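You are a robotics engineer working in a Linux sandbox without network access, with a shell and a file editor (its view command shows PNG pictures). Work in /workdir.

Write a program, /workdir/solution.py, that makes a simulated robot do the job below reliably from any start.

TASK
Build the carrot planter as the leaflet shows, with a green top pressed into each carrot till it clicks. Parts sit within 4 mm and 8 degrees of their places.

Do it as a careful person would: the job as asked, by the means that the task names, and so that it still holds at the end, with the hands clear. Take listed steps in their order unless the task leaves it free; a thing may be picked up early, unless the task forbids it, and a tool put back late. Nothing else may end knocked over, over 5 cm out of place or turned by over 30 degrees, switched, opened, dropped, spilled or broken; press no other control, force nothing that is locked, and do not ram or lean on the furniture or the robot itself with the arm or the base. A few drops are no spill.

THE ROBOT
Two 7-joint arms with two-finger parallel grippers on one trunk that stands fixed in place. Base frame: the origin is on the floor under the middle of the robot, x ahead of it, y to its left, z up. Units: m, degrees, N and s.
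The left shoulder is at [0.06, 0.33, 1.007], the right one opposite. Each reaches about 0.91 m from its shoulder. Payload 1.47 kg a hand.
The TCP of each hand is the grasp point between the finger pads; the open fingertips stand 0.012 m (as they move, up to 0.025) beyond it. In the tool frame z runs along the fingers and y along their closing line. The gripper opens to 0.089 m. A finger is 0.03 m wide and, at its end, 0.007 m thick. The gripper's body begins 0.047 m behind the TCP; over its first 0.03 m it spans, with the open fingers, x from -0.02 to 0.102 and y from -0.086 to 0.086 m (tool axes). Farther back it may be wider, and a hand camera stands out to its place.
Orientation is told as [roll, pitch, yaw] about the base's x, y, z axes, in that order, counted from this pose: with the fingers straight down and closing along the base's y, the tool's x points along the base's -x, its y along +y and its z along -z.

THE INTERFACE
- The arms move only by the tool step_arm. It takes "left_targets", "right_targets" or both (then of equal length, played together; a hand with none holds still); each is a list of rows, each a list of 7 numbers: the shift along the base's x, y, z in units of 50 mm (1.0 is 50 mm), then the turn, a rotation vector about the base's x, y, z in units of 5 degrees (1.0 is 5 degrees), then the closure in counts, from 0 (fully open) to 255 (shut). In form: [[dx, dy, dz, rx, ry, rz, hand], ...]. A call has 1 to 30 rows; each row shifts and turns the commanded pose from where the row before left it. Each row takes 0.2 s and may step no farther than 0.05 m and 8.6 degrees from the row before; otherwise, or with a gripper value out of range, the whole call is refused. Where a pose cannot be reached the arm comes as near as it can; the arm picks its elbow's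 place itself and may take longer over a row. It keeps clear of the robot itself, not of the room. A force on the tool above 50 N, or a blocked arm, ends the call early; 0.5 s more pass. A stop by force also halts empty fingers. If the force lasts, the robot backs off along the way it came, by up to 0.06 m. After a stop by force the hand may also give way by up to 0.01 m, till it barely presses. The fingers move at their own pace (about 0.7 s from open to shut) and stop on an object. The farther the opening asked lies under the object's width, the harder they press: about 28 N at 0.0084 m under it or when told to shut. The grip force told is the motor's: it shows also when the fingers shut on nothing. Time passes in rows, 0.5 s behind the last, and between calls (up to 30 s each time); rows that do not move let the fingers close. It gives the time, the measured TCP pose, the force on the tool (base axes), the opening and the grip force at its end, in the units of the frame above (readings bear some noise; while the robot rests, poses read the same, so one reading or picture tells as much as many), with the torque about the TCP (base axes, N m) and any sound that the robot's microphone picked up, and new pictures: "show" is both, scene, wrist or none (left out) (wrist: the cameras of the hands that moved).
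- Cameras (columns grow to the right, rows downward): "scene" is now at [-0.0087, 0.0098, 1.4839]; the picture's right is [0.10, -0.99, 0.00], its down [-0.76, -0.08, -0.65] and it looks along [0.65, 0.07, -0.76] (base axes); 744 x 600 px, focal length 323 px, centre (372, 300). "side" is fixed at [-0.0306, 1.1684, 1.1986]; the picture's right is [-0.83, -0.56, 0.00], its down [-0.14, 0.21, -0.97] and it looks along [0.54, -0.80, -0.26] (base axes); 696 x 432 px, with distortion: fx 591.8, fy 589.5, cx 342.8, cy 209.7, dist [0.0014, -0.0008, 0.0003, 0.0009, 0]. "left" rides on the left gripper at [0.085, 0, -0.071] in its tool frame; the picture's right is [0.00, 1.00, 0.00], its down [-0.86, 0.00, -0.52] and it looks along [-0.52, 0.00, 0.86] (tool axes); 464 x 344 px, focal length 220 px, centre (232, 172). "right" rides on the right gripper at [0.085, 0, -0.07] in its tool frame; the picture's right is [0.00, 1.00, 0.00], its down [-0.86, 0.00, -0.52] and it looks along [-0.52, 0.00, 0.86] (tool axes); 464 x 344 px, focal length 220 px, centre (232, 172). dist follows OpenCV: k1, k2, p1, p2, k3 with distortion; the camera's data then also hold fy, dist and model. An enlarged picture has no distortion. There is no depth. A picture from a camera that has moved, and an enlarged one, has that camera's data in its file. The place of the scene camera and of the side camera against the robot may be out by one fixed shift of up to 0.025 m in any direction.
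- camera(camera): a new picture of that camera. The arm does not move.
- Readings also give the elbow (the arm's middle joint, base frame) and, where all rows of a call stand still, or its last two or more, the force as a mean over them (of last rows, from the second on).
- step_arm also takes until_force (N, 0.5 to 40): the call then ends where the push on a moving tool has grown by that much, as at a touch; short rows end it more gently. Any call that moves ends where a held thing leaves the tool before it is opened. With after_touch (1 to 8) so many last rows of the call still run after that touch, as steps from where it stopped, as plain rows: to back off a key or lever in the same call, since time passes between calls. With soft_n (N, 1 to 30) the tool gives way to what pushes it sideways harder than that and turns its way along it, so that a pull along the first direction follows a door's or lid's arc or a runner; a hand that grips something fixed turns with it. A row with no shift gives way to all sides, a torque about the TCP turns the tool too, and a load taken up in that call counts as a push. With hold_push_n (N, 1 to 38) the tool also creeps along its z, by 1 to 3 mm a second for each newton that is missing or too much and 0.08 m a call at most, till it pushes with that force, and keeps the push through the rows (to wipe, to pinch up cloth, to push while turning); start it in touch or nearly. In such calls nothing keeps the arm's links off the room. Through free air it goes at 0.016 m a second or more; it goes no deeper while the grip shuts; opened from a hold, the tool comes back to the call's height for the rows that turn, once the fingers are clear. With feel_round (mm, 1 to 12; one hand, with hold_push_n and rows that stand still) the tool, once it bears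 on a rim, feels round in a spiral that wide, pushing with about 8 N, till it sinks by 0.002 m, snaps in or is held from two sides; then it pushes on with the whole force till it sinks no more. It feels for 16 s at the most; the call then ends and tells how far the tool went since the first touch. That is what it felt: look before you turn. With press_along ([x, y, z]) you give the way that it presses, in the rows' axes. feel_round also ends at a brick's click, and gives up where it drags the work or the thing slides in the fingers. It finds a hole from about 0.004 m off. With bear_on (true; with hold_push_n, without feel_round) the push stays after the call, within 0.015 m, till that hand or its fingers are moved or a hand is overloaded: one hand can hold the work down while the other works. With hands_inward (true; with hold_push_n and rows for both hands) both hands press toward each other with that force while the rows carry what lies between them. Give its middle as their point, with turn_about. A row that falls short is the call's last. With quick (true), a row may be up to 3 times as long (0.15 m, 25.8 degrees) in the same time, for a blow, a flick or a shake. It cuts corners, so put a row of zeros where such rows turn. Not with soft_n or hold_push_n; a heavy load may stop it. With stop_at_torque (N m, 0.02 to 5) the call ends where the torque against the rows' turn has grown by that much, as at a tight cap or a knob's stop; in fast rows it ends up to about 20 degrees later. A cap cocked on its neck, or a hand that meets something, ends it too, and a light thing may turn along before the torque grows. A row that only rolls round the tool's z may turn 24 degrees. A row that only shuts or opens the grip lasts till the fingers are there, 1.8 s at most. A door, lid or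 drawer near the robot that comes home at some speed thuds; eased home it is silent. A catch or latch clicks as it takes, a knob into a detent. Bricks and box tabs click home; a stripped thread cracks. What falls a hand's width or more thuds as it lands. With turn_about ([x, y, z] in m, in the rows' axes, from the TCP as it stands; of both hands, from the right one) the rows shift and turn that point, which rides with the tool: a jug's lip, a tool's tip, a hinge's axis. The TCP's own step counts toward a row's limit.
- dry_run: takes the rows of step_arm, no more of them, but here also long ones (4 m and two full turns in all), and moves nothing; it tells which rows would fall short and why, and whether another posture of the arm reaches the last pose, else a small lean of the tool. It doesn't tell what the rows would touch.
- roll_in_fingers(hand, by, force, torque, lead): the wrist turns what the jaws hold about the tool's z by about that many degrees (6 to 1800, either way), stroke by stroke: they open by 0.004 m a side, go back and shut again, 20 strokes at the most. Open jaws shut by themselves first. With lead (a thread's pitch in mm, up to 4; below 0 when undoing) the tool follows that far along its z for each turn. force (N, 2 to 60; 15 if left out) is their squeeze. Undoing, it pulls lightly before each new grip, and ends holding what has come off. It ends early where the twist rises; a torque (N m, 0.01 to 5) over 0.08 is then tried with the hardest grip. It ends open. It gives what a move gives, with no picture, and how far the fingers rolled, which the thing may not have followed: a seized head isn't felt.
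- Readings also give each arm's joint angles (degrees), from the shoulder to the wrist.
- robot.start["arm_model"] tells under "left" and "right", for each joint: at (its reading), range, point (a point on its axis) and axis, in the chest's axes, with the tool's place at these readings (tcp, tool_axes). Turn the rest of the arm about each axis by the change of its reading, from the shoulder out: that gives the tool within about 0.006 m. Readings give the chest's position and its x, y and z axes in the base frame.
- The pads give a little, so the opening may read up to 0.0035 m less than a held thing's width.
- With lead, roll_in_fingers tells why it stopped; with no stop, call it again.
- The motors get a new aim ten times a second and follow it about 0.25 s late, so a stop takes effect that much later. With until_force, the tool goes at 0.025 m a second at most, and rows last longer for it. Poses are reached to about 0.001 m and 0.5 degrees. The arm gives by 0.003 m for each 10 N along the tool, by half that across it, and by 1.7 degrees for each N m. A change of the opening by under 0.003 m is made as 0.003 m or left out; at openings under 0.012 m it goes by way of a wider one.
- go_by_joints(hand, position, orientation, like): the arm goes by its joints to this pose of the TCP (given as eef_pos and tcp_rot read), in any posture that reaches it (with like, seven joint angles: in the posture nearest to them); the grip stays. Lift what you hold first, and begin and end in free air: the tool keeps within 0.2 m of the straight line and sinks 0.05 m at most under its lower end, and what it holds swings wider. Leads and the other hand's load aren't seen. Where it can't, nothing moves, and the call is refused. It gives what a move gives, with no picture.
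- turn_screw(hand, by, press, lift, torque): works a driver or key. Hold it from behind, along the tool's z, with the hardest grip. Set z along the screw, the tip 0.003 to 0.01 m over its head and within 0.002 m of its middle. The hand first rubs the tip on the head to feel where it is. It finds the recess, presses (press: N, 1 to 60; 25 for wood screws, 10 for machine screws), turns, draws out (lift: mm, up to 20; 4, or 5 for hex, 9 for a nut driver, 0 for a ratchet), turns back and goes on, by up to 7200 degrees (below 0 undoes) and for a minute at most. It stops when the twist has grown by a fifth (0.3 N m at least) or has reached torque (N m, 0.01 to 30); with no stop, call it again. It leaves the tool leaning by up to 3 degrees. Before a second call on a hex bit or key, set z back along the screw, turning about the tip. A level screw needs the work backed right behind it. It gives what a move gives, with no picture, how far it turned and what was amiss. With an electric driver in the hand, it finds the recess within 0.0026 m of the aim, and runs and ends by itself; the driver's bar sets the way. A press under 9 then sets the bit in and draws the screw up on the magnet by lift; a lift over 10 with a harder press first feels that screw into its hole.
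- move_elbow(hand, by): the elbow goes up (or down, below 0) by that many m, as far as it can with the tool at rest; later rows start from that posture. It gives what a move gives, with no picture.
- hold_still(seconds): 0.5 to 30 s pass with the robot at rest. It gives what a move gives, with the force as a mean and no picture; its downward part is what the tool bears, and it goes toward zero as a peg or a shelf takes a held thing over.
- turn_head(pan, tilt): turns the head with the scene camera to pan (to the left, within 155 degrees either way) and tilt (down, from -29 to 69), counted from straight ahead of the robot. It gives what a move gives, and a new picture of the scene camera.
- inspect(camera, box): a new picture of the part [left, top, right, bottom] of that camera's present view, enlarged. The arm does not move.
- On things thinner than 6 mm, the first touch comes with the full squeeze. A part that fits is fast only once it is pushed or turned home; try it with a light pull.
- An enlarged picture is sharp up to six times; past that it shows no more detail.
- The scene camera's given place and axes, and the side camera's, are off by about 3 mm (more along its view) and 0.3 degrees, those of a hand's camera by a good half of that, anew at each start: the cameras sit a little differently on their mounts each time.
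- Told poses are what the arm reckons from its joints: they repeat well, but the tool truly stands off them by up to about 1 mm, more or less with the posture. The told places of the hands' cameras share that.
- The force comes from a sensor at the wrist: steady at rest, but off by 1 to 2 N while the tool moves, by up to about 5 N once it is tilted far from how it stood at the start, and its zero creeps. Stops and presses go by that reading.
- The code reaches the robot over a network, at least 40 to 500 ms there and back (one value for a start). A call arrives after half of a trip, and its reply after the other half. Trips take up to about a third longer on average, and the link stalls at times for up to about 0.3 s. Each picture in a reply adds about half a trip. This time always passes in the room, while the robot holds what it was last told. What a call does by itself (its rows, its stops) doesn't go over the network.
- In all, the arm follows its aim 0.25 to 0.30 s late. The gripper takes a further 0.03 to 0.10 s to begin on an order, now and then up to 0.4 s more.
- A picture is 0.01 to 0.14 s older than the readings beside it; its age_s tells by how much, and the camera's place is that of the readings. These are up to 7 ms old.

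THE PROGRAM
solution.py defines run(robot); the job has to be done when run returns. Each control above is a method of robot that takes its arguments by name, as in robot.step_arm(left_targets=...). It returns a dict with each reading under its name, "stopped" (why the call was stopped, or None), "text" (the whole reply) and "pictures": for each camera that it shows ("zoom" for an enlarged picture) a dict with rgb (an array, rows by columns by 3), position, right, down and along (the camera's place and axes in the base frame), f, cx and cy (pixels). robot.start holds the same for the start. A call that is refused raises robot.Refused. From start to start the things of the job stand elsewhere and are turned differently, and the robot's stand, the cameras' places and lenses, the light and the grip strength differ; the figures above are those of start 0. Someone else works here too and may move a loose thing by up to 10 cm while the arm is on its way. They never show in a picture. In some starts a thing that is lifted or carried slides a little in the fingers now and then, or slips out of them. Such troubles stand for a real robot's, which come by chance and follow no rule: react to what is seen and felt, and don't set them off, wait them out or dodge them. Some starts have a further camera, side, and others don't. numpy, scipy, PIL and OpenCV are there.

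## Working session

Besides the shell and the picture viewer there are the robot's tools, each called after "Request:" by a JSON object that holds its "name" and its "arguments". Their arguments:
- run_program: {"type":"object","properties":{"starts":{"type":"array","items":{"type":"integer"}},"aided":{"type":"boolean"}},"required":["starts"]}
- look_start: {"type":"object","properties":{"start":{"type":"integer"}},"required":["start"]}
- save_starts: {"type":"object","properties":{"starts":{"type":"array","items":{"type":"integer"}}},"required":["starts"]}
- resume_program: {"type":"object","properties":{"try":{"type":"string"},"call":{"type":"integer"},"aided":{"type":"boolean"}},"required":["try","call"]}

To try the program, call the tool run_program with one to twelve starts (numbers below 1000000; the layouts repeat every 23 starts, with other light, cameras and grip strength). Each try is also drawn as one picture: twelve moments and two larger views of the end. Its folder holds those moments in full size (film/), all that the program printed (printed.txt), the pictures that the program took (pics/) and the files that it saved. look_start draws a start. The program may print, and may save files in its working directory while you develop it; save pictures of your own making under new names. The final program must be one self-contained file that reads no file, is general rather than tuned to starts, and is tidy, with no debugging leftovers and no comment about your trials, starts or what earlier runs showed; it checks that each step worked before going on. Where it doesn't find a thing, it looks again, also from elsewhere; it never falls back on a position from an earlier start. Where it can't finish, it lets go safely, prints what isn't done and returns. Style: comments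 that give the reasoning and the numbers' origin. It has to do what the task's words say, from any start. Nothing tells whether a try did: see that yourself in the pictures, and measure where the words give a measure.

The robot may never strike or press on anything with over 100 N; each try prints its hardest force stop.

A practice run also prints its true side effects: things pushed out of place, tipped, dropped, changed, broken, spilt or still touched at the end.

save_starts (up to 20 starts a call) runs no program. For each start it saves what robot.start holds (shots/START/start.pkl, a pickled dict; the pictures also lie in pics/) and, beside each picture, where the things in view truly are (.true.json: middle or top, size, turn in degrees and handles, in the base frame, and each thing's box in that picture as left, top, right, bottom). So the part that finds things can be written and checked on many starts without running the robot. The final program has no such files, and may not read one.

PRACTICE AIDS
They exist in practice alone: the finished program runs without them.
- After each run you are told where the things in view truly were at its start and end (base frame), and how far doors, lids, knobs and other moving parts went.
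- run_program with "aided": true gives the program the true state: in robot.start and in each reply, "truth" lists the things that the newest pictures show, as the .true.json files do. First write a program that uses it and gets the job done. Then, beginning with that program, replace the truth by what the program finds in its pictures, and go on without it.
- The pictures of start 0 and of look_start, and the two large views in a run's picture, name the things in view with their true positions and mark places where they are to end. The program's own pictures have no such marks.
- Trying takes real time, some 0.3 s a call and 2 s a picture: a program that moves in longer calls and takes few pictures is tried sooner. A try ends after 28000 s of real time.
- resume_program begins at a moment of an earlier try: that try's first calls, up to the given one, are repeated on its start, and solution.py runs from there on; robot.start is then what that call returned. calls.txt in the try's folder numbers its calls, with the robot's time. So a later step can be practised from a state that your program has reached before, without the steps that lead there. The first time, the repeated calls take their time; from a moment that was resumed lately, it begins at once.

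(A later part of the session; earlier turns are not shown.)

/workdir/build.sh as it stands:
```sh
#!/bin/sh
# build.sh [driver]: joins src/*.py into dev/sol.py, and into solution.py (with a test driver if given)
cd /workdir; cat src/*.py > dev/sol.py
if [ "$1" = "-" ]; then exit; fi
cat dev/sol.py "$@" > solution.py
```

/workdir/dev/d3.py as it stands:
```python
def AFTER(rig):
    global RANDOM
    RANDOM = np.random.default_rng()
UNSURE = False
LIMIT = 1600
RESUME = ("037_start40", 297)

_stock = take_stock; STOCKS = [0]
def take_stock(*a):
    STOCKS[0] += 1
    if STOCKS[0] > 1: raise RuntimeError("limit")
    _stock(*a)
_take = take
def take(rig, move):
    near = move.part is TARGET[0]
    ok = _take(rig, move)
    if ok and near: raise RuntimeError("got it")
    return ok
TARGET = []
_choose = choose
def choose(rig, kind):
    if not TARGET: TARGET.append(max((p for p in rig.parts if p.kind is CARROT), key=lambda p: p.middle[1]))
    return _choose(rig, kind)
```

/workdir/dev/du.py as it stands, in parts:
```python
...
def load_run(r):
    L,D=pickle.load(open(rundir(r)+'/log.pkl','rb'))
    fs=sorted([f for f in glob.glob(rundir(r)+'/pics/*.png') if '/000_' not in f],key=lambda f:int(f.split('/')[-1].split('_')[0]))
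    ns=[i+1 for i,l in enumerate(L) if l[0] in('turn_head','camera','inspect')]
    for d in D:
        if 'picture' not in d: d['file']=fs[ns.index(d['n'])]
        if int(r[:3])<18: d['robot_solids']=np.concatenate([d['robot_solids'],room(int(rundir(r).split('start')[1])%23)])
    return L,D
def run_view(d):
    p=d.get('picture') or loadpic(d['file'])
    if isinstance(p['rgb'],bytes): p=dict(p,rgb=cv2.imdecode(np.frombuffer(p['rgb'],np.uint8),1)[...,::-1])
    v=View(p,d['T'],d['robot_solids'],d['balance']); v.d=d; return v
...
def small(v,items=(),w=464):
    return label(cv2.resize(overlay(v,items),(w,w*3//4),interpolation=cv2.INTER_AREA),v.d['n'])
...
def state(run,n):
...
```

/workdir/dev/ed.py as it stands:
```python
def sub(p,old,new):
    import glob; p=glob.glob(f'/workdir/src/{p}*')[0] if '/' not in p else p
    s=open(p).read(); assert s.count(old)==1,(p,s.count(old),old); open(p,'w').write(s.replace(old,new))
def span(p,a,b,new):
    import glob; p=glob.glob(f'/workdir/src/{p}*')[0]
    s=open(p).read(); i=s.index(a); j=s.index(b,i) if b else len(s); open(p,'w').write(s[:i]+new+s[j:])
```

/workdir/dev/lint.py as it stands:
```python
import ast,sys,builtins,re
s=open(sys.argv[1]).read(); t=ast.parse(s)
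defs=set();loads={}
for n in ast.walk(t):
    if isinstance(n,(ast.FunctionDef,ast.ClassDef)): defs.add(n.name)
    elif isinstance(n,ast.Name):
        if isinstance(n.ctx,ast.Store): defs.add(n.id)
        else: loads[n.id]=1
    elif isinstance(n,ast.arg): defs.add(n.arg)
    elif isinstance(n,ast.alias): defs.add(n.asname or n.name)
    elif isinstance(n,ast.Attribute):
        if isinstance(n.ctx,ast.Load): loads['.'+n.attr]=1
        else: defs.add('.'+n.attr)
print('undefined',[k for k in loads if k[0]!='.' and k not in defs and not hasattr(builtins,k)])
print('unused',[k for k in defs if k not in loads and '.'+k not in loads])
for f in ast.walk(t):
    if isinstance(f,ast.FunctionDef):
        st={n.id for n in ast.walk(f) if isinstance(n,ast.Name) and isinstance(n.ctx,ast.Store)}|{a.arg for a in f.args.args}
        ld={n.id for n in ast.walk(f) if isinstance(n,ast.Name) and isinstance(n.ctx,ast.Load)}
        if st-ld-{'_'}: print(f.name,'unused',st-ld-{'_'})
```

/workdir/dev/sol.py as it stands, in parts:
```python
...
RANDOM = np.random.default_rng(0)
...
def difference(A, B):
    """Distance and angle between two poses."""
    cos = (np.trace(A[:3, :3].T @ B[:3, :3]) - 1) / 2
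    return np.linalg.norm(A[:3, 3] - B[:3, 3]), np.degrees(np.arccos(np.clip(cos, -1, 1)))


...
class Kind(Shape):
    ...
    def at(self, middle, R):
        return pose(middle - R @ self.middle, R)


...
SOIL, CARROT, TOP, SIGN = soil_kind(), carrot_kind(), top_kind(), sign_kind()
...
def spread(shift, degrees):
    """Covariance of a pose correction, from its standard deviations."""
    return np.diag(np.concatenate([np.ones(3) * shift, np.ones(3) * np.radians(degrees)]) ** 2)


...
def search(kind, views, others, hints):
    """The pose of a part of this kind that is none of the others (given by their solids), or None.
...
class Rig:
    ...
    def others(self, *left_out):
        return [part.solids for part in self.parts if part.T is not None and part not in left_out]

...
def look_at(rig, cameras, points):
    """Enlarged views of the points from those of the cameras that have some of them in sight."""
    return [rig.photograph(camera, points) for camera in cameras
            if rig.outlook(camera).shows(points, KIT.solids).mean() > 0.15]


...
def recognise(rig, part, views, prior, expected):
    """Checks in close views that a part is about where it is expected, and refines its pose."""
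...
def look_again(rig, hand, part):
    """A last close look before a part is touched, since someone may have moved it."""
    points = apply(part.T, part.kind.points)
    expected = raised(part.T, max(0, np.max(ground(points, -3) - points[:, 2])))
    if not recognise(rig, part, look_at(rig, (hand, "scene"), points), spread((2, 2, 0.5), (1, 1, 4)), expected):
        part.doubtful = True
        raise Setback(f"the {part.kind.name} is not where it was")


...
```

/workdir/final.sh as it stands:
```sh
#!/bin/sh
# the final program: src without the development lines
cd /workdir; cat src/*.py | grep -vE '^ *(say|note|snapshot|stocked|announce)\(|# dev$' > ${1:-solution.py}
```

View /tmp/m.png

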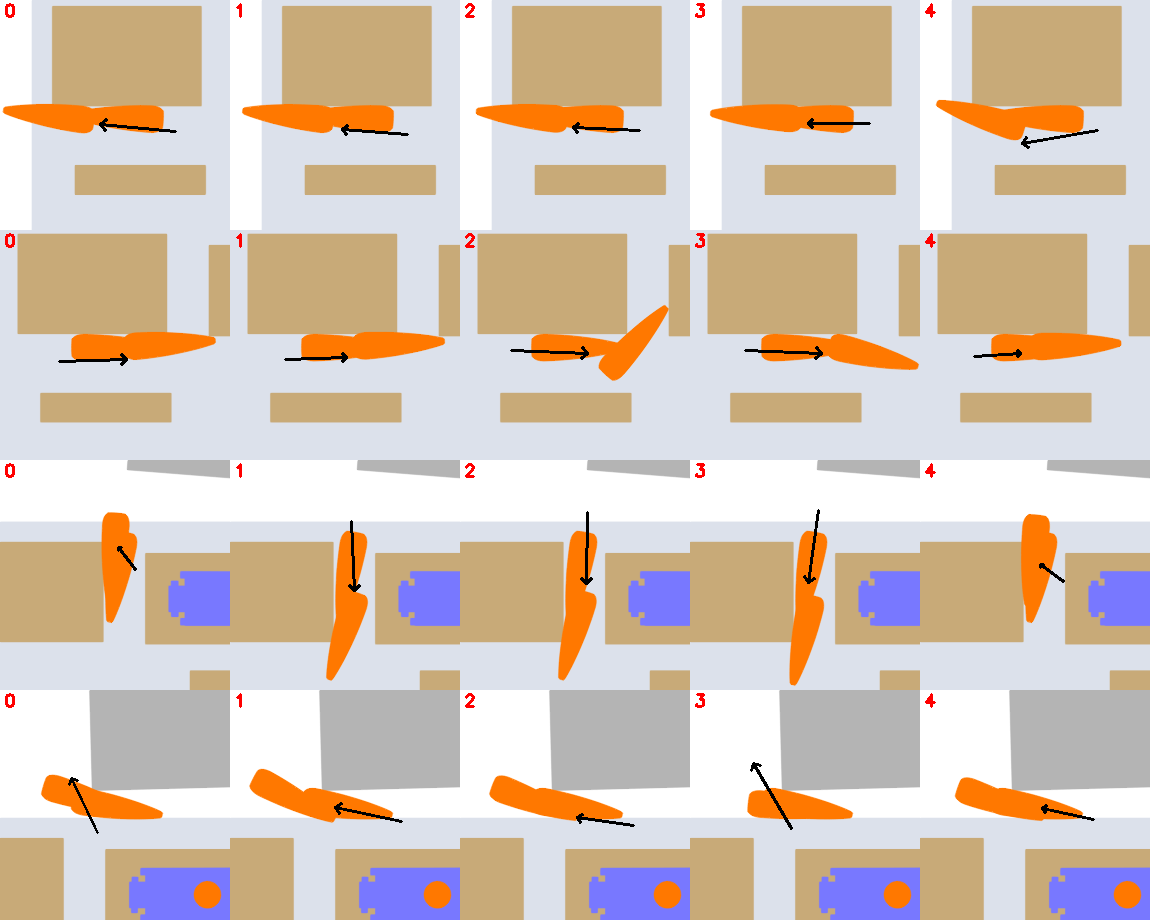

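```bash
cd /workdir; grep -n "" runs/037_start22/printed.txt | sed -n '/heard: thud/,$p' | cut -c1-170 | head -60; grep -B12 "heard: thud" runs/037_start22/printed.txt | cut -c1-170
```

```text
116:   TEXT 408 ['heard: thud']
117:REFUSED 409 the top has left the fingers
118:Setback: the top has left the fingers
119:438 ASIDE top [-156. -304.    6.] r w60 d3.5 o-6 tilt 3>3 az13 slide 0 cost 10.8 651.7
120:  [442] seen 2v 105/105 top [-171.7 -329.     7.3] tilt 92.6 share 0.97 moved [ 0.1  0.  -0.3] [ 0.2 -0.4  0.3] err [-0.36  0.33 -0.85] 93
121:  [445] short by [ 0.1  0.4 -0. ] [ 0.  -0.5  0.2] [0. 0. 0.]
122:  [446] gripped 59.2 60 [-0.2  0.3  2.7]
123:  [447] lifted 59.2
124:  [457] laid top [-136.1 -174.2    7.6] tilt 93.0 share 1.00 moved [0. 0. 0.] [0. 0. 0.] err [-0.23  0.07 -0.87] 93
125:  [457]    off [1.1 1.3]
126:457 top [-165. -180.    6.] r w32 d3.5 o0 tilt 3>90 az-15 slide 0 cost 10.1 699.0
127:  [461] seen 2v 84/84 top [-136.3 -174.3    7.6] tilt 93.1 share 0.91 moved [-0.2 -0.1 -0. ] [0.7 0.1 0.2] err [-0.42 -0.07 -0.92] 93
128:  [464] short by [-0.2  0.1 -0. ] [ 0.1 -0.7  0.6] [0. 0. 0.]
129:  [465] gripped 31.6 32 [-0.1 -1.2  2.1]
130:  [466] lifted 31.6
131:  [475] in hand 3v 3 top [ -1.2  61.4 135.1] tilt 2.1 share 0.65 moved [-1.9 -0.1 -1.1] [-0.9  1.7 -0.8] err [0.41 0.69 0.17] 2
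132:  [475]    crown [  0.3  61.9 108.2] 0.48
133:  [479] in hand 3v 3 top [  0.   62.6 110.3] tilt 1.2 share 0.62 moved [-0.1  0.6 -0.1] [ 0.7 -0.9 -1.6] err [ 0.01  1.14 -0.64] 1
134:  [479]    crown [  0.3  62.8 108.6] 0.65
135:  [483] ENTER True [0. 0.] -4.17 0.1
136:  [484] down 2.23 0.0 [ 0.4 -0.5  1.9]
137:  [489] seen 3v 19/117 top [ 0.4 61.2 99.9] tilt 0.8 share 0.90 moved [ 0.1 -1.6  1.3] [-0.8  0.1  1.2] err [-0.02  0.38 -0.02] 0
138:  [489] press right 3.45 20.0
139:  [497] push 8.0 [0.2 0.1 0.3] [-0.4 -0.2  2.6]
140:  [498] push 8.0 [0.7 0.4 0. ] [-0.5 -0.2  4.9]
141:  [499] push 8.0 [ 1.1 -0.1 -0.1] [-0.8 -0.2  8. ]
142:  [500] push 8.0 [ 1.6  0.4 -0.2] [-0.7 -0.4 10.1]
143:  [501] push 8.0 [ 1.3 -0.2 -0.2] [-0.5 -0.1 12. ]
144:  [502] push 8.0 [ 2.1  0.3 -0.6] [-0.7  0.1 15. ]
145:   TEXT 503 ['heard: snap']
146:  [503] push 8.0 [ 1.6 -0.3 -1.3] [-0.9 -0.5 16.8]
147:  [509] seen 3v 32/85 top [ 0.7 62.2 98.3] tilt 0.1 share 0.99 moved [ 0.4  0.9 -1.6] [ 0.7 -0.1 13.3] err [ 0.33 -0.05 -0.66] 0
148:509 ASIDE top [ -13. -322.   18.] r w60 d3.5 o-6 tilt 27>3 az-54 slide 0 cost 11.9 766.7
149:  [514] seen 2v 42/95 top [ -20.1 -292.8   24.8] tilt 103.7 share 0.33 moved [0.4 0.6 0. ] [ 0.2 -0.2 -0.5] err [-1.81 -1.05  2.89] 95
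150:Setback: the top is not where it was
151:542 ASIDE top [ -13. -322.   18.] r w60 d3.5 o-6 tilt 38>10 az-60 slide 2 cost 15.6 809.9
152:  [547] seen 2v 36/92 top [ -15.7 -292.6   24.9] tilt 105.1 share 0.41 moved [ 5.2  1.1 -0.4] [ 0.7 -0.4 -4.4] err [ 1.04 -1.05  2.46] 95
153:Setback: the top is not where it was
154:574 ASIDE top [ -13. -322.   18.] r w60 d3.5 o-6 tilt 38>11 az-51 slide 2 cost 20.1 857.4
155:  [580] seen 2v 39/88 top [ -16.1 -292.1   24.5] tilt 103.9 share 0.38 moved [ 4.3  1.4 -0.3] [ 0.2 -0.2 -2.9] err [ 1.   -0.57  2.65] 95
156:Setback: the top is not where it was
157:612 ASIDE top [ -13. -322.   18.] r w60 d2.0 o-6 tilt 28>3 az-54 slide 0 cost 20.2 912.0
158:  [616] seen 2v 45/95 top [ -20.  -292.9   25. ] tilt 104.2 share 0.32 moved [0.4 0.8 0. ] [-0.  -0.2 -0.6] err [-1.79 -1.03  3.16] 95
159:Setback: the top is not where it was
160:647 ASIDE top [ -13. -322.   18.] r w60 d2.0 o-6 tilt 30>3 az13 slide 0 cost 16.6 963.8
161:  [652] seen 2v 48/95 top [ -20.1 -293.    25.1] tilt 104.2 share 0.33 moved [0.4 0.5 0. ] [ 0.1 -0.2 -0.5] err [-1.77 -1.11  3.31] 95
162:Setback: the top is not where it was
163:  [683] stock top [ -13. -322.   18.] [ -11. -320.   14.]
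164:683 ASIDE top [ -11. -320.   14.] r w60 d5.0 o-6 tilt 36>3 az13 slide 2 cost 24.0 1018.5
165:  [688] seen 2v 42/74 top [ -16.  -290.7   16. ] tilt 94.2 share 0.65 moved [0.1 0.2 0.3] [ 0.6 -0.8 -0.2] err [ 0.23 -0.13 -0.59] 95
166:  [691] short by [-0.3  0.1  0.2] [ 0.4 -0.1  1.1] [ 1.5 -0.7  0. ]
167:  [692] gripped 60.0 60 [0.3 0.  1.1]
168:  [693] lifted 60.0
169:  [702] laid top [-136.1 -172.5    7.6] tilt 93.0 share 1.00 moved [0. 0. 0.] [0. 0. 0.] err [-0.17  0.28 -0.53] 93
170:  [702]    off [  0.7 179.8]
171:702 top [-165. -179.    6.] r w32 d3.5 o0 tilt 3>90 az-30 slide 0 cost 13.5 1057.8
172:  [707] seen 2v 82/82 top [-136.4 -172.4    7.6] tilt 92.8 share 0.88 moved [-0.3  0.1 -0. ] [-0.4  0.1  0.2] err [-0.42  0.22 -0.46] 93
173:  [710] short by [ 0.2 -0.6 -0.3] [0.4 0.2 1. ] [0. 0. 0.]
174:  [711] gripped 31.6 32 [0.6 0.3 1. ]
175:  [712] lifted 31.6
  [374] gripped 28.8 29 [0.4 0.7 0.2]
  [375] lifted 28.8
  [383] in hand 2v 1 carrot [ -1.  -64.4 105.5] tilt 0.1 share 0.76 moved [-1.1 -0.4 -0.2] [0.1 0.  1.3] err [-0.45 -0.43 -0.48] 0
  [386] in hand 2v 1 carrot [ -0.1 -64.1  80.5] tilt 0.1 share 0.72 moved [ 0.3  0.5 -0.3] [ 0.2 -0.  -0.2] err [ 0.43 -0.29 -0.45] 0
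  [387] ENTER True [0. 0.] -4.69 -0.3
  [389] down 4.21 4.8 [ 1.  -0.6  0.6]
  [393] seen 2v 4/36 carrot [ -0.3 -64.1   8.1] tilt 0.2 share 0.69 moved [-0.3 -0.1  0.1] [ 0.   0.1 -0.3] err [ 0.33 -0.24 -0.84] 0
393 top [   7. -370.    6.] r w32 d3.5 o0 tilt 3>90 az-15 slide 0 cost 12.0 587.9
  [400] seen 2v 89/90 top [  37.1 -372.3    7.6] tilt 93.2 share 0.88 moved [ 0.4 -0.2 -0.1] [ 0.7 -0.3  0.1] err [-0.65 -0.47 -0.92] 93
  [403] short by [ 0.3 -0.3 -0.3] [ 0.1 -0.5  1.2] [0.  0.7 0. ]
  [404] gripped 31.6 32 [-0.9  0.4  2.9]
  [405] lifted 31.6
   TEXT 408 ['heard: thud']
```

```bash
cd /workdir && for s in 37 41 43; do echo == $s; grep -B5 -A4 -E "Setback: the (jaws|fingers)" runs/037_start$s/printed.txt | cut -c1-170; done
```

```text
== 37
338 carrot [ 38. 206.  13.] l w29 d5.0 o-8 tilt 7>90 az-30 slide 2 cost 14.7 704.2
  [343] seen 2v 65/76 carrot [ -9.8 218.2   8.6] tilt 85.4 share 0.84 moved [ 0.3 -0.1  0.2] [-0.   0.2 -0. ] err [ 1.43 -0.44 -0.62] 85
  [346] short by [ 0.7 -0.4 -6.6] [-0.2  0.6  0.4] [0. 0. 0.]
  [348] short by [ 0.2 -0.  -5.4] [-0.3  0.3  0.3] [-1.5 -1.4  0. ]
  [350] short by [ 0.9  0.2 -6.5] [-0.1  0.5  0.8] [-1.5  1.4  0. ]
Setback: the fingers met something on their way to the carrot
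384 ASIDE carrot [ 54. 163.  27.] l w29 d10.0 o-8 tilt 11>35 az167 slide 0 cost 8.3 793.1
  [389] seen 2v 46/52 carrot [ 10.4 177.7  44.8] tilt 110.5 share 0.90 moved [ 0.5 -0.3 -0.2] [-0.1 -0.2  0.1] err [ 1.59  0.16 -0.81] 111
  [392] short by [ 0.1 -0.5 -0.4] [0.  0.7 0.5] [0. 0. 0.]
  [393] gripped 28.4 29 [0.2 0.8 0.3]
== 41
  [665]    off [0.8 1.6]
665 ASIDE top [  -3. -316.    6.] r w3 d3.0 o6 tilt 3>3 az23 slide 0 cost 11.7 1027.8
  [670] seen 2v 102/103 top [  11.1 -289.8    7.5] tilt 93.1 share 0.90 moved [ 0.1 -0.2 -0.1] [0.4 0.5 0.2] err [-0.04  0.11 -0.61] 93
  [673] short by [ 0.4 -0.1 -2.3] [ 1.2  0.2 -0.1] [0. 0. 0.]
  [674] gripped 0.0 3 [0.9 0.5 3.2]
Setback: the jaws haven't closed well on the top
704 ASIDE top [  -3. -316.    6.] r w3 d3.0 o6 tilt 3>3 az23 slide 0 cost 13.5 1084.6
  [709] seen 2v 102/103 top [  10.4 -289.6    7.6] tilt 93.2 share 0.94 moved [-0.1 -0.1 -0.1] [-0.1 -0.7  0.2] err [ 0.15 -0.08 -0.52] 93
  [712] short by [-0.3 -0.5 -2. ] [0.8 0.4 0.3] [0. 0. 0.]
  [713] gripped 3.0 3 [ 0.8  0.3 -0.2]
== 43
  [692] seen 3v 53/100 top [  0.5 -63.5  98.5] tilt 0.1 share 0.97 moved [ 0.2  0.2 -1.1] [ -0.1  -0.  -44.4] err [ 0.41 -0.6   0.28] 0
692 sign [ -45. -501.   -3.] r w72 d2.0 o0 tilt 9>80 az0 slide 0 cost 15.9 1242.1
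  [698] seen 2v 52/90 sign [ -29.1 -562.7   -2.5] tilt 90.4 share 0.71 moved [-0.1  0.1  1. ] [-1.1  0.5 -0. ] err [-0.01 -0.07 -0.28] 90
  [701] short by [-0.5  0.1  0.1] [-0.3 -0.1  0.9] [ 0.  0. -1.]
  [702] gripped 0.0 72 [-3.2  0.9 13.4]
Setback: the jaws haven't closed well on the sign
  [730] stock sign [ -45. -501.   -3.] [  28. -537.   -4.]
730 sign [  28. -537.   -4.] r w72 d2.0 o0 tilt 9>80 az0 slide 0 cost 17.7 1310.3
  [734] seen 2v 48/90 sign [  44.5 -597.1   -2.1] tilt 90.6 share 0.68 moved [-1.3  1.   3.9] [-2.  -0.2 -0.5] err [-0.2   0.33 -0.14] 90
  [737] short by [-0.5  0.4  0.2] [-0.3 -0.2  0.7] [ 0.  0. -1.]
```

```bash
cd /workdir && sed -n 255,417p src/40_vision.py
```

```text
    results = []
    for yaw in range(-15, 16):
        r, _, b = view.sample(view.project(spots[:, None] + TABLE_Z * EZ + rims.reshape(-1, 3) @ rot(EZ, -yaw))[0])
        scores = np.clip(np.subtract(*np.split(b / r, 2, 1)), 0, 0.15).mean(1)
        results.append((pose(spots[scores.argmax()] + TABLE_Z * EZ, rot(EZ, yaw)), scores.max()))
    rough = max(results, key=lambda result: result[1])[0]
    return fit(LEAFLET, rough, [view], KIT.solids, spread((7, 7, 0.01), (0.01, 0.01, 1.5)), rough[:3, 3])[0]


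def colour_weight(colour, colours, behind):
    """What each pixel says for (up to 1) or against (down to -1) a thing of some colour.

    `behind` numbers what the pixel would show otherwise: room or robot, table, mat, wood, then other parts.
    The colour counts for nothing before the first of these, nor before whatever mostly has it anyway.
    """
    member, telling = colour(*colours), 1
    usual = np.bincount(behind.ravel(), member.ravel(), 3) / np.maximum(np.bincount(behind.ravel(), None, 3), 1)
    usual[0] = 1
    if colour is black:
        # Shadows on the mat are black too. The sign's lettering belongs to its face, and from afar makes it grey.
        member, usual[2], telling = cv2.morphologyEx(member, cv2.MORPH_CLOSE, np.ones((5, 5))), 1, wooden(*colours)
    if colour is white:
        # White in deep shade takes on the colour of the wood around it.
        telling = 1 - shade(*colours)
    return member * ramp(usual[behind], 0.6, 0.25) - (1 - member) * telling


class Evidence:
    """What the colours in some views say for or against a kind of part at any pose, given the other parts."""

    def __init__(self, kind, views, others):
        self.kind, self.maps, spots = kind, [], [np.zeros((0, 4))]
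        for view in views:
            colours, rays, depths = view.sparse
            depths = np.array(depths + [first_hit(view.eye, rays, solids) for solids in others])
            behind, depth = depths.argmin(0), depths.min(0)
            # The mat's rim is as brown as the table.
            behind = (behind - (behind == 2) * (view.eye[2] + depth * rays[:, 2] < -0.5)).reshape(colours[0].shape)
            weights = np.array([colour_weight(colour, colours, behind) for colour in kind.colours])
            stress = 1
            if kind in (CARROT, TOP):
                # Where two carrots or tops touch, the rim of their patch tells more than its inside.
                inside = cv2.GaussianBlur(kind.colours[0](*colours), (0, 0), 1.5 * view.f / np.median(depth))
                stress = 1.6 - 1.2 * inside * (weights > 0)
            self.maps.append((view, np.float32([weights, weights * stress]), depth.reshape(behind.shape)))
            for coat, weight in enumerate(weights):
                sure = np.flatnonzero(cv2.erode(weight, np.ones((3, 3))) > 0.3)
                sure = sure[RANDOM.random(len(sure)) < (depth[sure] / view.f) ** 2]
                points = view.eye + rays[sure] * (depth[sure] - RANDOM.exponential(25, len(sure)))[:, None]
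                spots.append(np.column_stack([points, np.full(len(sure), coat)]))
        self.spots = np.vstack(spots)

    def votes(self, points, coats, normals=None, rim=False):
        """The evidence at each point, summed over the views that have it in sight, and the most it could be."""
        total, most = np.zeros((2, *points.shape[:-1]))
        for view, weights, depth in self.maps:
            pixels, toward = view.project(points)[0], view.eye - points
            seen = view.holds(pixels)
            if seen.any():
                distance = np.sqrt(np.einsum("...i,...i", toward, toward))
                column, row = np.moveaxis(np.clip(pixels, 0, view.size - 2).astype(int) // 2, -1, 0)
                seen &= distance < depth[row, column] + 3
                if normals is not None:
                    seen = seen * np.maximum(np.einsum("...i,...i", normals, toward), 0) / distance
                total, most = total + seen * weights[int(rim), coats, row, column], most + seen
        return total, most

    def weigh(self, poses, rim=False):
        """The same for the part at each pose, summed over its surface."""
        points, normals = (rows @ poses[..., :3, :3].swapaxes(-1, -2) for rows in self.kind.skin)
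        if white in self.kind.colours:
            # A face that looks down or to the back wall takes on the table's colour.
            normals *= (normals @ (EZ - EX) > 0)[..., None]
        return np.sum(self.votes(points + poses[..., None, :3, 3], self.kind.coats, normals, rim), -1)

    def score(self, poses, leniency):
        """The evidence, less a price for reaching into the table or hovering above it.

        Rough guesses need some `leniency`, or they would lose against those that are out of sight.
        """
        points = self.kind.points @ poses[..., :3, :3].swapaxes(-1, -2) + poses[..., None, :3, 3]
        lowest = np.min(points[..., 2] - ground(points), -1)
        total, most = self.weigh(poses, True)
        return total + leniency * most - np.where(lowest < 0, -2 * lowest, 0.15 * lowest)

    def distinct(self, poses, scores, count):
        """The best poses, without those whose two ends lie close to a better one's."""
        poses = poses[np.argsort(-scores)[:4 * count]]
        ends = np.hstack([poses[:, :3, 3], poses[:, :3, 3] + poses[:, :3, :3] @ (2 * self.kind.middle)])
        return poses[~np.tril(cdist(ends, ends) < 12, -1).any(1)][:count]

    def guesses(self):
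        """A few likely poses: random ones at coloured spots, bettered by ever smaller random steps.

        The spots around them are used up, so that another call looks elsewhere.
        """
        kind, count = self.kind, 2500
        if len(self.spots) < 5:
            return []
        R = rot(EZ, RANDOM.uniform(0, 360, count)) @ RANDOM.choice(kind.rests, count)
        points, coats = self.spots[:, :3], self.spots[:, 3].astype(int)
        odds = 2 ** self.votes(points, coats)[0].clip(max=2)
        chosen = RANDOM.choice(len(odds), count, p=odds / odds.sum())
        centres = np.array([kind.skin[0][kind.coats == coat].mean(0) for coat in range(len(kind.colours))])
        poses = pose(points[chosen], R) @ pose(-centres[coats[chosen]])
        scores = self.score(poses, 0.8)
        for count, size in zip(np.geomspace(120, 16, 16).astype(int), np.geomspace(9, 1, 16)):
            poses = self.distinct(poses, scores, count)
            steps = RANDOM.normal(size=(len(poses) * 12, 2, 3)) * size * RANDOM.random((len(poses) * 12, 2, 1))
            steps[::12] = 0
            turns = Rotation.from_rotvec(steps[:, 1] * 2 / min(kind.radius, 60)).as_matrix()
            poses = poses[:, None] @ kind.at(kind.middle + steps[:, 0], turns).reshape(-1, 12, 4, 4)
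            scores = self.score(poses, 0.09 * size)
            poses, scores = poses[np.arange(len(poses)), scores.argmax(1)], scores.max(1)
        poses = self.distinct(poses, scores, 6)
        self.spots = self.spots[cdist(points, np.vstack([apply(T, centres) for T in poses])).min(1) > 35]
        return poses


def ground(points, margin=0):
    """The height of mat or table under the points, with the mat taken to be wider by a margin."""
    return np.where(np.all(np.abs(points[..., :2] - MAT[:2, 3]) < MAT[:2, 4] + margin, -1), 0, TABLE_Z)


def bedded(T):
    """The pose near T in which a top lies flat on the ground."""
    flat = TOP.at(apply(T, TOP.middle), spin(2, np.arctan2(T[1, 2], T[0, 2])) @ TOP.rests[0])
    points = apply(flat, TOP.corners)
    return raised(flat, np.max(ground(points) - points[:, 2]))


def search(kind, views, others, hints):
    """The pose of a part of this kind that is none of the others (given by their solids), or None.

    The `hints` are tried first. Both the edges and the colours have to agree; of the sign's two colours only
    one stands out at a time. Before the leaflet no colour stands out, so a hint also holds if nearly all of its
    edges are found and the colours say little against it.
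    """
    evidence, solids = Evidence(kind, views, others), np.concatenate([KIT.solids, *others])
    results, prior = [], spread((6, 6, 3), 10)
    # On the table's wood only the edges tell on which side of the sign's board the stem is, so both are tried.
    turns = [np.eye(4), pose(212 * EZ, rot(EX, 180))] if kind is SIGN else [np.eye(4)]
    for guesses in itertools.chain([hints], (evidence.guesses() for _ in range(4))):
        for guess in guesses:
            rough, _, share = fit(kind, guess, views, solids, prior, doubt=spread(2, 120 / kind.radius))
            for turn in turns if share > 0.35 else ():
                T, _, share = fit(kind, rough @ turn, views, solids, prior, doubt=spread(kind.radius / 30, 1))
                total, most = evidence.weigh(T)
                if (share > 0.55 and total > max(5 / share, 0.25 * most / len(kind.colours))
                        or guesses is hints and share > 0.85 and total > 5 - 0.2 * most):
                    results.append((share if kind is SIGN else total * share, share, T))
        if results:
            break
    else:
        return None
    _, share, T = max(results, key=lambda result: result[0])
    if kind is TOP:
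        # Its soft outline tells little about a top's slope. If it fits nearly as well lying flat, then it does.
        flat, _, flat_share = fit(kind, bedded(T), views, solids, spread((3, 3, 0.2), (0.3, 0.3, 5)))
        return flat if flat_share > share - 0.085 else T
    return T
```

```bash
cd /workdir/dev && cat > c65.py <<'E'
from du import *
run='037_start22'; L,D=load_run(run); rig=state(run,509)
part=min([p for p in rig.parts if p.kind is TOP],key=lambda p:np.linalg.norm(p.middle-(-13,-322,18)))
good=[T for n,T in [d for d in D if d['n']>688][0]['parts']]
d=[d for d in D if d['n']==688][0]; G=d['parts'][rig.parts.index(part)][1]
print(part.T.round(2),G.round(2),sep='\n')
def err(T): return None if T is None else min((np.round(difference(T,G@s),1) for s in TOP.same),key=lambda e:e[1])
for a,b in ((409,438),(515,542),(548,574),(581,612),(617,647)):
    vs=[run_view(d) for d in D if a<d['n']<=b]
    t=time.time()
    hints=[part.T]+[part.T@TOP.at(TOP.middle+RANDOM.normal(0,4,3),Rotation.from_rotvec(RANDOM.normal(0,20,3),degrees=True).as_matrix()) for _ in range(10)]
    print(len(vs),'hint',err(search(TOP,vs,rig.others(part),[part.T])),'none',err(search(TOP,vs,rig.others(part),[])),'many',err(search(TOP,vs,rig.others(part),hints)),time.time()-t)
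vs=[run_view(d) for d in D if d['n'] in (513,514)]
cv2.imwrite('/tmp/m.png',np.hstack([small(v,[(TOP,part.T)],520) for v in vs])[...,::-1])
E
python c65.py
```

```text
[[  -0.32   -0.91    0.25  -20.52]
 [  -0.31   -0.15   -0.94 -293.4 ]
 [   0.89   -0.38   -0.23   24.74]
 [   0.      0.      0.      1.  ]]
[[  -0.57   -0.8     0.18  -16.16]
 [  -0.16   -0.11   -0.98 -290.85]
 [   0.81   -0.59   -0.06   15.73]
 [   0.      0.      0.      1.  ]]
11 hint [11.4 16.4] none [160.4 141. ] many [ 5. 11.] 8.25798773765564
11 hint [11.1 16.4] none [11.1 16.4] many [11.1 16.5] 7.367714881896973
11 hint [10.2 15.5] none [1.1 2.7] many [10.2 15.5] 7.478118896484375
11 hint [10.3 16.4] none [4.3 9.2] many [3.7 7.9] 10.489521503448486
11 hint [10.5 16.1] none [3.6 6.3] many [1.1 1.5] 7.853864431381226
```

View /tmp/m.png

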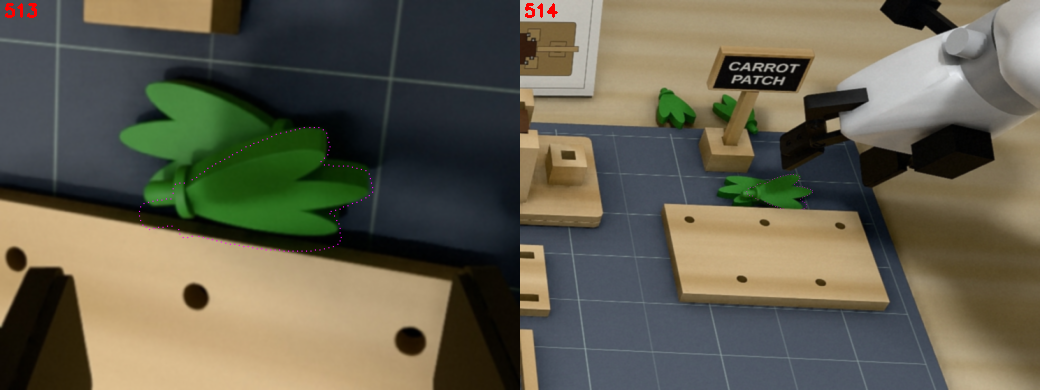

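```bash
cd /workdir/dev && cat > c66.py <<'E'
from du import *
run='037_start22'; L,D=load_run(run); rig=state(run,509)
part=min([p for p in rig.parts if p.kind is TOP],key=lambda p:np.linalg.norm(p.middle-(-13,-322,18)))
d=[d for d in D if d['n']==688][0]; G=d['parts'][rig.parts.index(part)][1]
def err(T): return None if T is None else min((np.round(difference(T,G@s),1) for s in TOP.same),key=lambda e:e[1])
for a,b in ((514,542),(547,574),(580,612),(616,647),(652,683)):
    vs=[run_view(d) for d in D if a<d['n']<=b]; close=[run_view(d) for d in D if d['n'] in (a-1,a)]
    t=time.time()
    T=search(TOP,close,rig.others(part),[part.T])
    hints=[part.T]+[part.T@TOP.at(TOP.middle+RANDOM.normal(0,5,3),Rotation.from_rotvec(RANDOM.normal(0,10,3),degrees=True).as_matrix()) for _ in range(15)]
    print(len(vs),'close',err(T),'then',err(search(TOP,vs,rig.others(part),[T] if T is not None else [])),'many',err(search(TOP,vs,rig.others(part),hints)),time.time()-t)
E
python c66.py
```

```text
11 close [1.2 2. ] then [0.3 1. ] many [11.1 16.4] 7.169510841369629
11 close [1.  2.2] then [1.  2.4] many [1.  2.5] 7.488008737564087
11 close [1.  2.2] then [4.4 9.3] many [3.6 7.8] 7.097235202789307
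11 close [1.3 2.1] then [1.1 2.2] many [ 9.7 17.4] 6.885647773742676
11 close [1.3 2.1] then [0.2 0.3] many [1.  1.2] 6.951828956604004
```

```bash
cd /workdir/dev && cat > e79.py <<'E'
from ed import *
sub('70','''    if not recognise(rig, part, look_at(rig, (hand, "scene"), points), spread((2, 2, 0.5), (1, 1, 4)), expected):
        part.doubtful = True
''','''    views = look_at(rig, (hand, "scene"), points)
    if not recognise(rig, part, views, spread((2, 2, 0.5), (1, 1, 4)), expected):
        found = search(part.kind, views, rig.others(part), [part.T])
        part.T, part.doubtful = part.T if found is None else found, True
''')
E
python e79.py; ../build.sh -; cat > c67.py <<'E'
from du import *
run='037_start43'; L,D=load_run(run); rig=state(run,692)
print(search(SIGN,[],rig.others(rig.parts[-1]),[rig.parts[-1].T]))
ims=[]
for n in (697,698,733,734):
    d=[d for d in D if d['n']==n][0]; ims.append(small(run_view(d),[(SIGN,d['parts'][-1][1])],500))
cv2.imwrite('/tmp/m.png',np.vstack([np.hstack(ims[:2]),np.hstack(ims[2:])])[...,::-1])
E
python c67.py; python calls.py 037_start43 695 706 | cut -c1-200; grep -n sign ../runs/037_start43/printed.txt | cut -c1-170
```

```text
None
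695 go_b r t1251.0 at [ -37.6 -340.5 115.3] q [ 1. 2. -9. 133. -8. 42. 25.] dq 10.7 F[-0.2 0.4 0.6] o82.0
696 go_b r t1253.0 at [ -59.1 -449. 67.6] q [-22. 8. -0. 137. -15. 30. 70.] dq 0.6 F[-0.4 0.3 0.9] o82.0
699 step r t1256.3 at [ -56.9 -451.6 43.1] n5 ask [ 1.5 -2.8 -24.5] [-1.1 0.5 -0. ] got [ 2.2 -2.6 -24.5] [-1.4 0.5 0.1] until=8 F[-0.8 -0.2 0.8] o82.0
700 step r t1257.6 at [ -57.2 -453.4 34.8] n2 ask [ 0.3 -1.4 -7.9] [0. 0. 0.] got [-0.3 -1.8 -8.3] [0. 0. 0.] until=8 F[-0.4 -0. 0.9] o82.0
701 step r t1261.4 at [ -56.6 -456.9 13.2] n14 ask [ 0.9 -3.9 -21.6] [0. 0. 0.] got [ 0.5 -3.5 -21.6] [0. 0. 0.] until=2.5 F[-0.3 -0.1 0.9] o82.0
702 step r t1263.3 at [ -55.3 -456.5 18.9] n1 ask [0. 0. 0.] [0. 0. 0.] got [1.3 0.4 5.7] [ 0.2 -0.3 0.1] F[-3.2 0.9 13.4] o0.0
703 step r t1265.5 at [ -55.2 -456.7 18.6] n1 ask [0. 0. 0.] [0. 0. 0.] got [ 0.1 -0.2 -0.3] [0.1 0.1 0.1] F[-0.6 0.4 1. ] o82.4
704 step r t1269.0 at [ -57.4 -446.6 72.7] n13 ask [-1.3 10.1 59.3] [ 0.3 -0.2 0.3] got [-2.2 10.1 54.1] [0. 0. 0.] until=15 F[-0.6 -0.2 1.1] o82.4
705 go_b r t1272.2 at [-218.8 -276.3 585.5] q [ -1. -40. 0. 95. 1. 100. 89.] dq 1.4 F[-0.9 0.3 0.8] o82.4
706 step l t1273.7 at [-72.2 61.5 222.6] n1 ask [0. 0. 0.] [0. 0. 0.] got [0. 0. 0.] [0. 0. 0.] F[-0.2 -0.5 0.2] o88.8
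197:603 ASIDE sign [  46. -290.   64.] r w10 d3.0 o0 tilt 51>40 az-75 slide 9 cost 17.0 1080.4
198:  [609] seen 2v 17/57 sign [  47.2 -289.8    0.6] tilt 1.4 share 0.86 moved [0.8 0.5 0.3] [ 0.3 -0.6 -0.1] err [0.38 0.19 0.85] 0
202:  [624] laid sign [ -29.  -562.8   -3.5] tilt 89.5 share 1.00 moved [0. 0. 0.] [0. 0. 0.] err [ 0.05 -0.16 -0.26] 90
232:692 sign [ -45. -501.   -3.] r w72 d2.0 o0 tilt 9>80 az0 slide 0 cost 15.9 1242.1
233:  [698] seen 2v 52/90 sign [ -29.1 -562.7   -2.5] tilt 90.4 share 0.71 moved [-0.1  0.1  1. ] [-1.1  0.5 -0. ] err [-0.01 -0.07 -0.28] 90
236:Setback: the jaws haven't closed well on the sign
237:  [730] stock sign [ -45. -501.   -3.] [  28. -537.   -4.]
238:730 sign [  28. -537.   -4.] r w72 d2.0 o0 tilt 9>80 az0 slide 0 cost 17.7 1310.3
239:  [734] seen 2v 48/90 sign [  44.5 -597.1   -2.1] tilt 90.6 share 0.68 moved [-1.3  1.   3.9] [-2.  -0.2 -0.5] err [-0.2   0.33 -0.14] 90
243:  [750] in hand 3v 1 sign [   1.2 -146.5   65.1] tilt 0.2 share 0.88 moved [ 0.4  0.4 -2. ] [ 0.   0.1 -0.2] err [ 0.27  0.47 -1.65] 1
245:  [753] in hand 2v 1 sign [  -0.8 -146.7   42.5] tilt 0.1 share 0.89 moved [-0.3 -0.3 -0.3] [-0.  -0.  -0.1] err [ 0.36 -0.48 -2.3 ] 1
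247:  [761] in hand 2v 1 sign [  -1.3 -146.5   42.9] tilt 0.4 share 0.91 moved [-0.6  0.  -0.2] [-0.   0.3 -0. ] err [ 0.17 -0.31 -1.86] 0
250:  [771] seen 3v 21/121 sign [   1.2 -147.2   16. ] tilt 0.5 share 0.87 moved [ 1.2 -0.2 -0. ] [ 0.  -0.5  0.3] err [-0.41 -0.06  0.2 ] 0
256:  [780] seen 1v 10/42 sign [   1.4 -147.3   16. ] tilt 0.6 share 0.96 moved [ 0.1 -0.1 -0. ] [-0.  -0.  -0.1] err [-0.32 -0.1   0.19] 0
```

View /tmp/m.png

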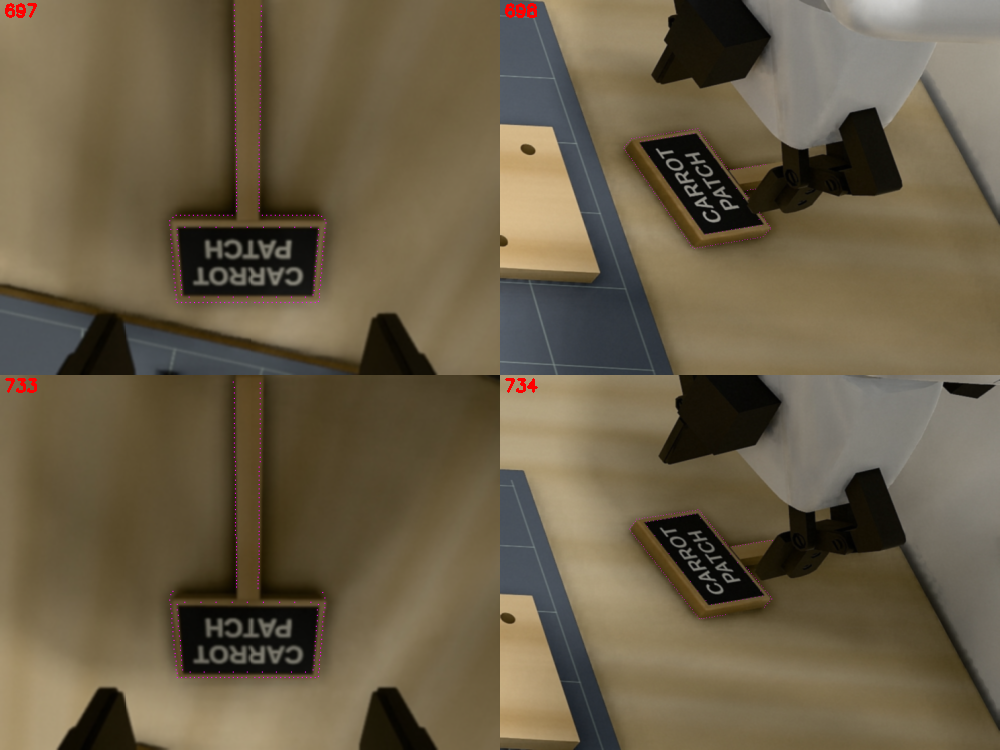

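```bash
cd /workdir && ./final.sh && cp solution.py dev/final_044.py && python dev/lint.py solution.py; awk 'length>120' solution.py; wc -l solution.py; python -c "import solution"; grep -nE "say\(|note\(|snapshot|RESUME|UNSURE|stocked|announce|truth|open\(" solution.py
```

```text
undefined ['setback', 'refusal']
unused ['run', '_']
white unused {'g'}
shade unused {'g'}
2154 solution.py
```

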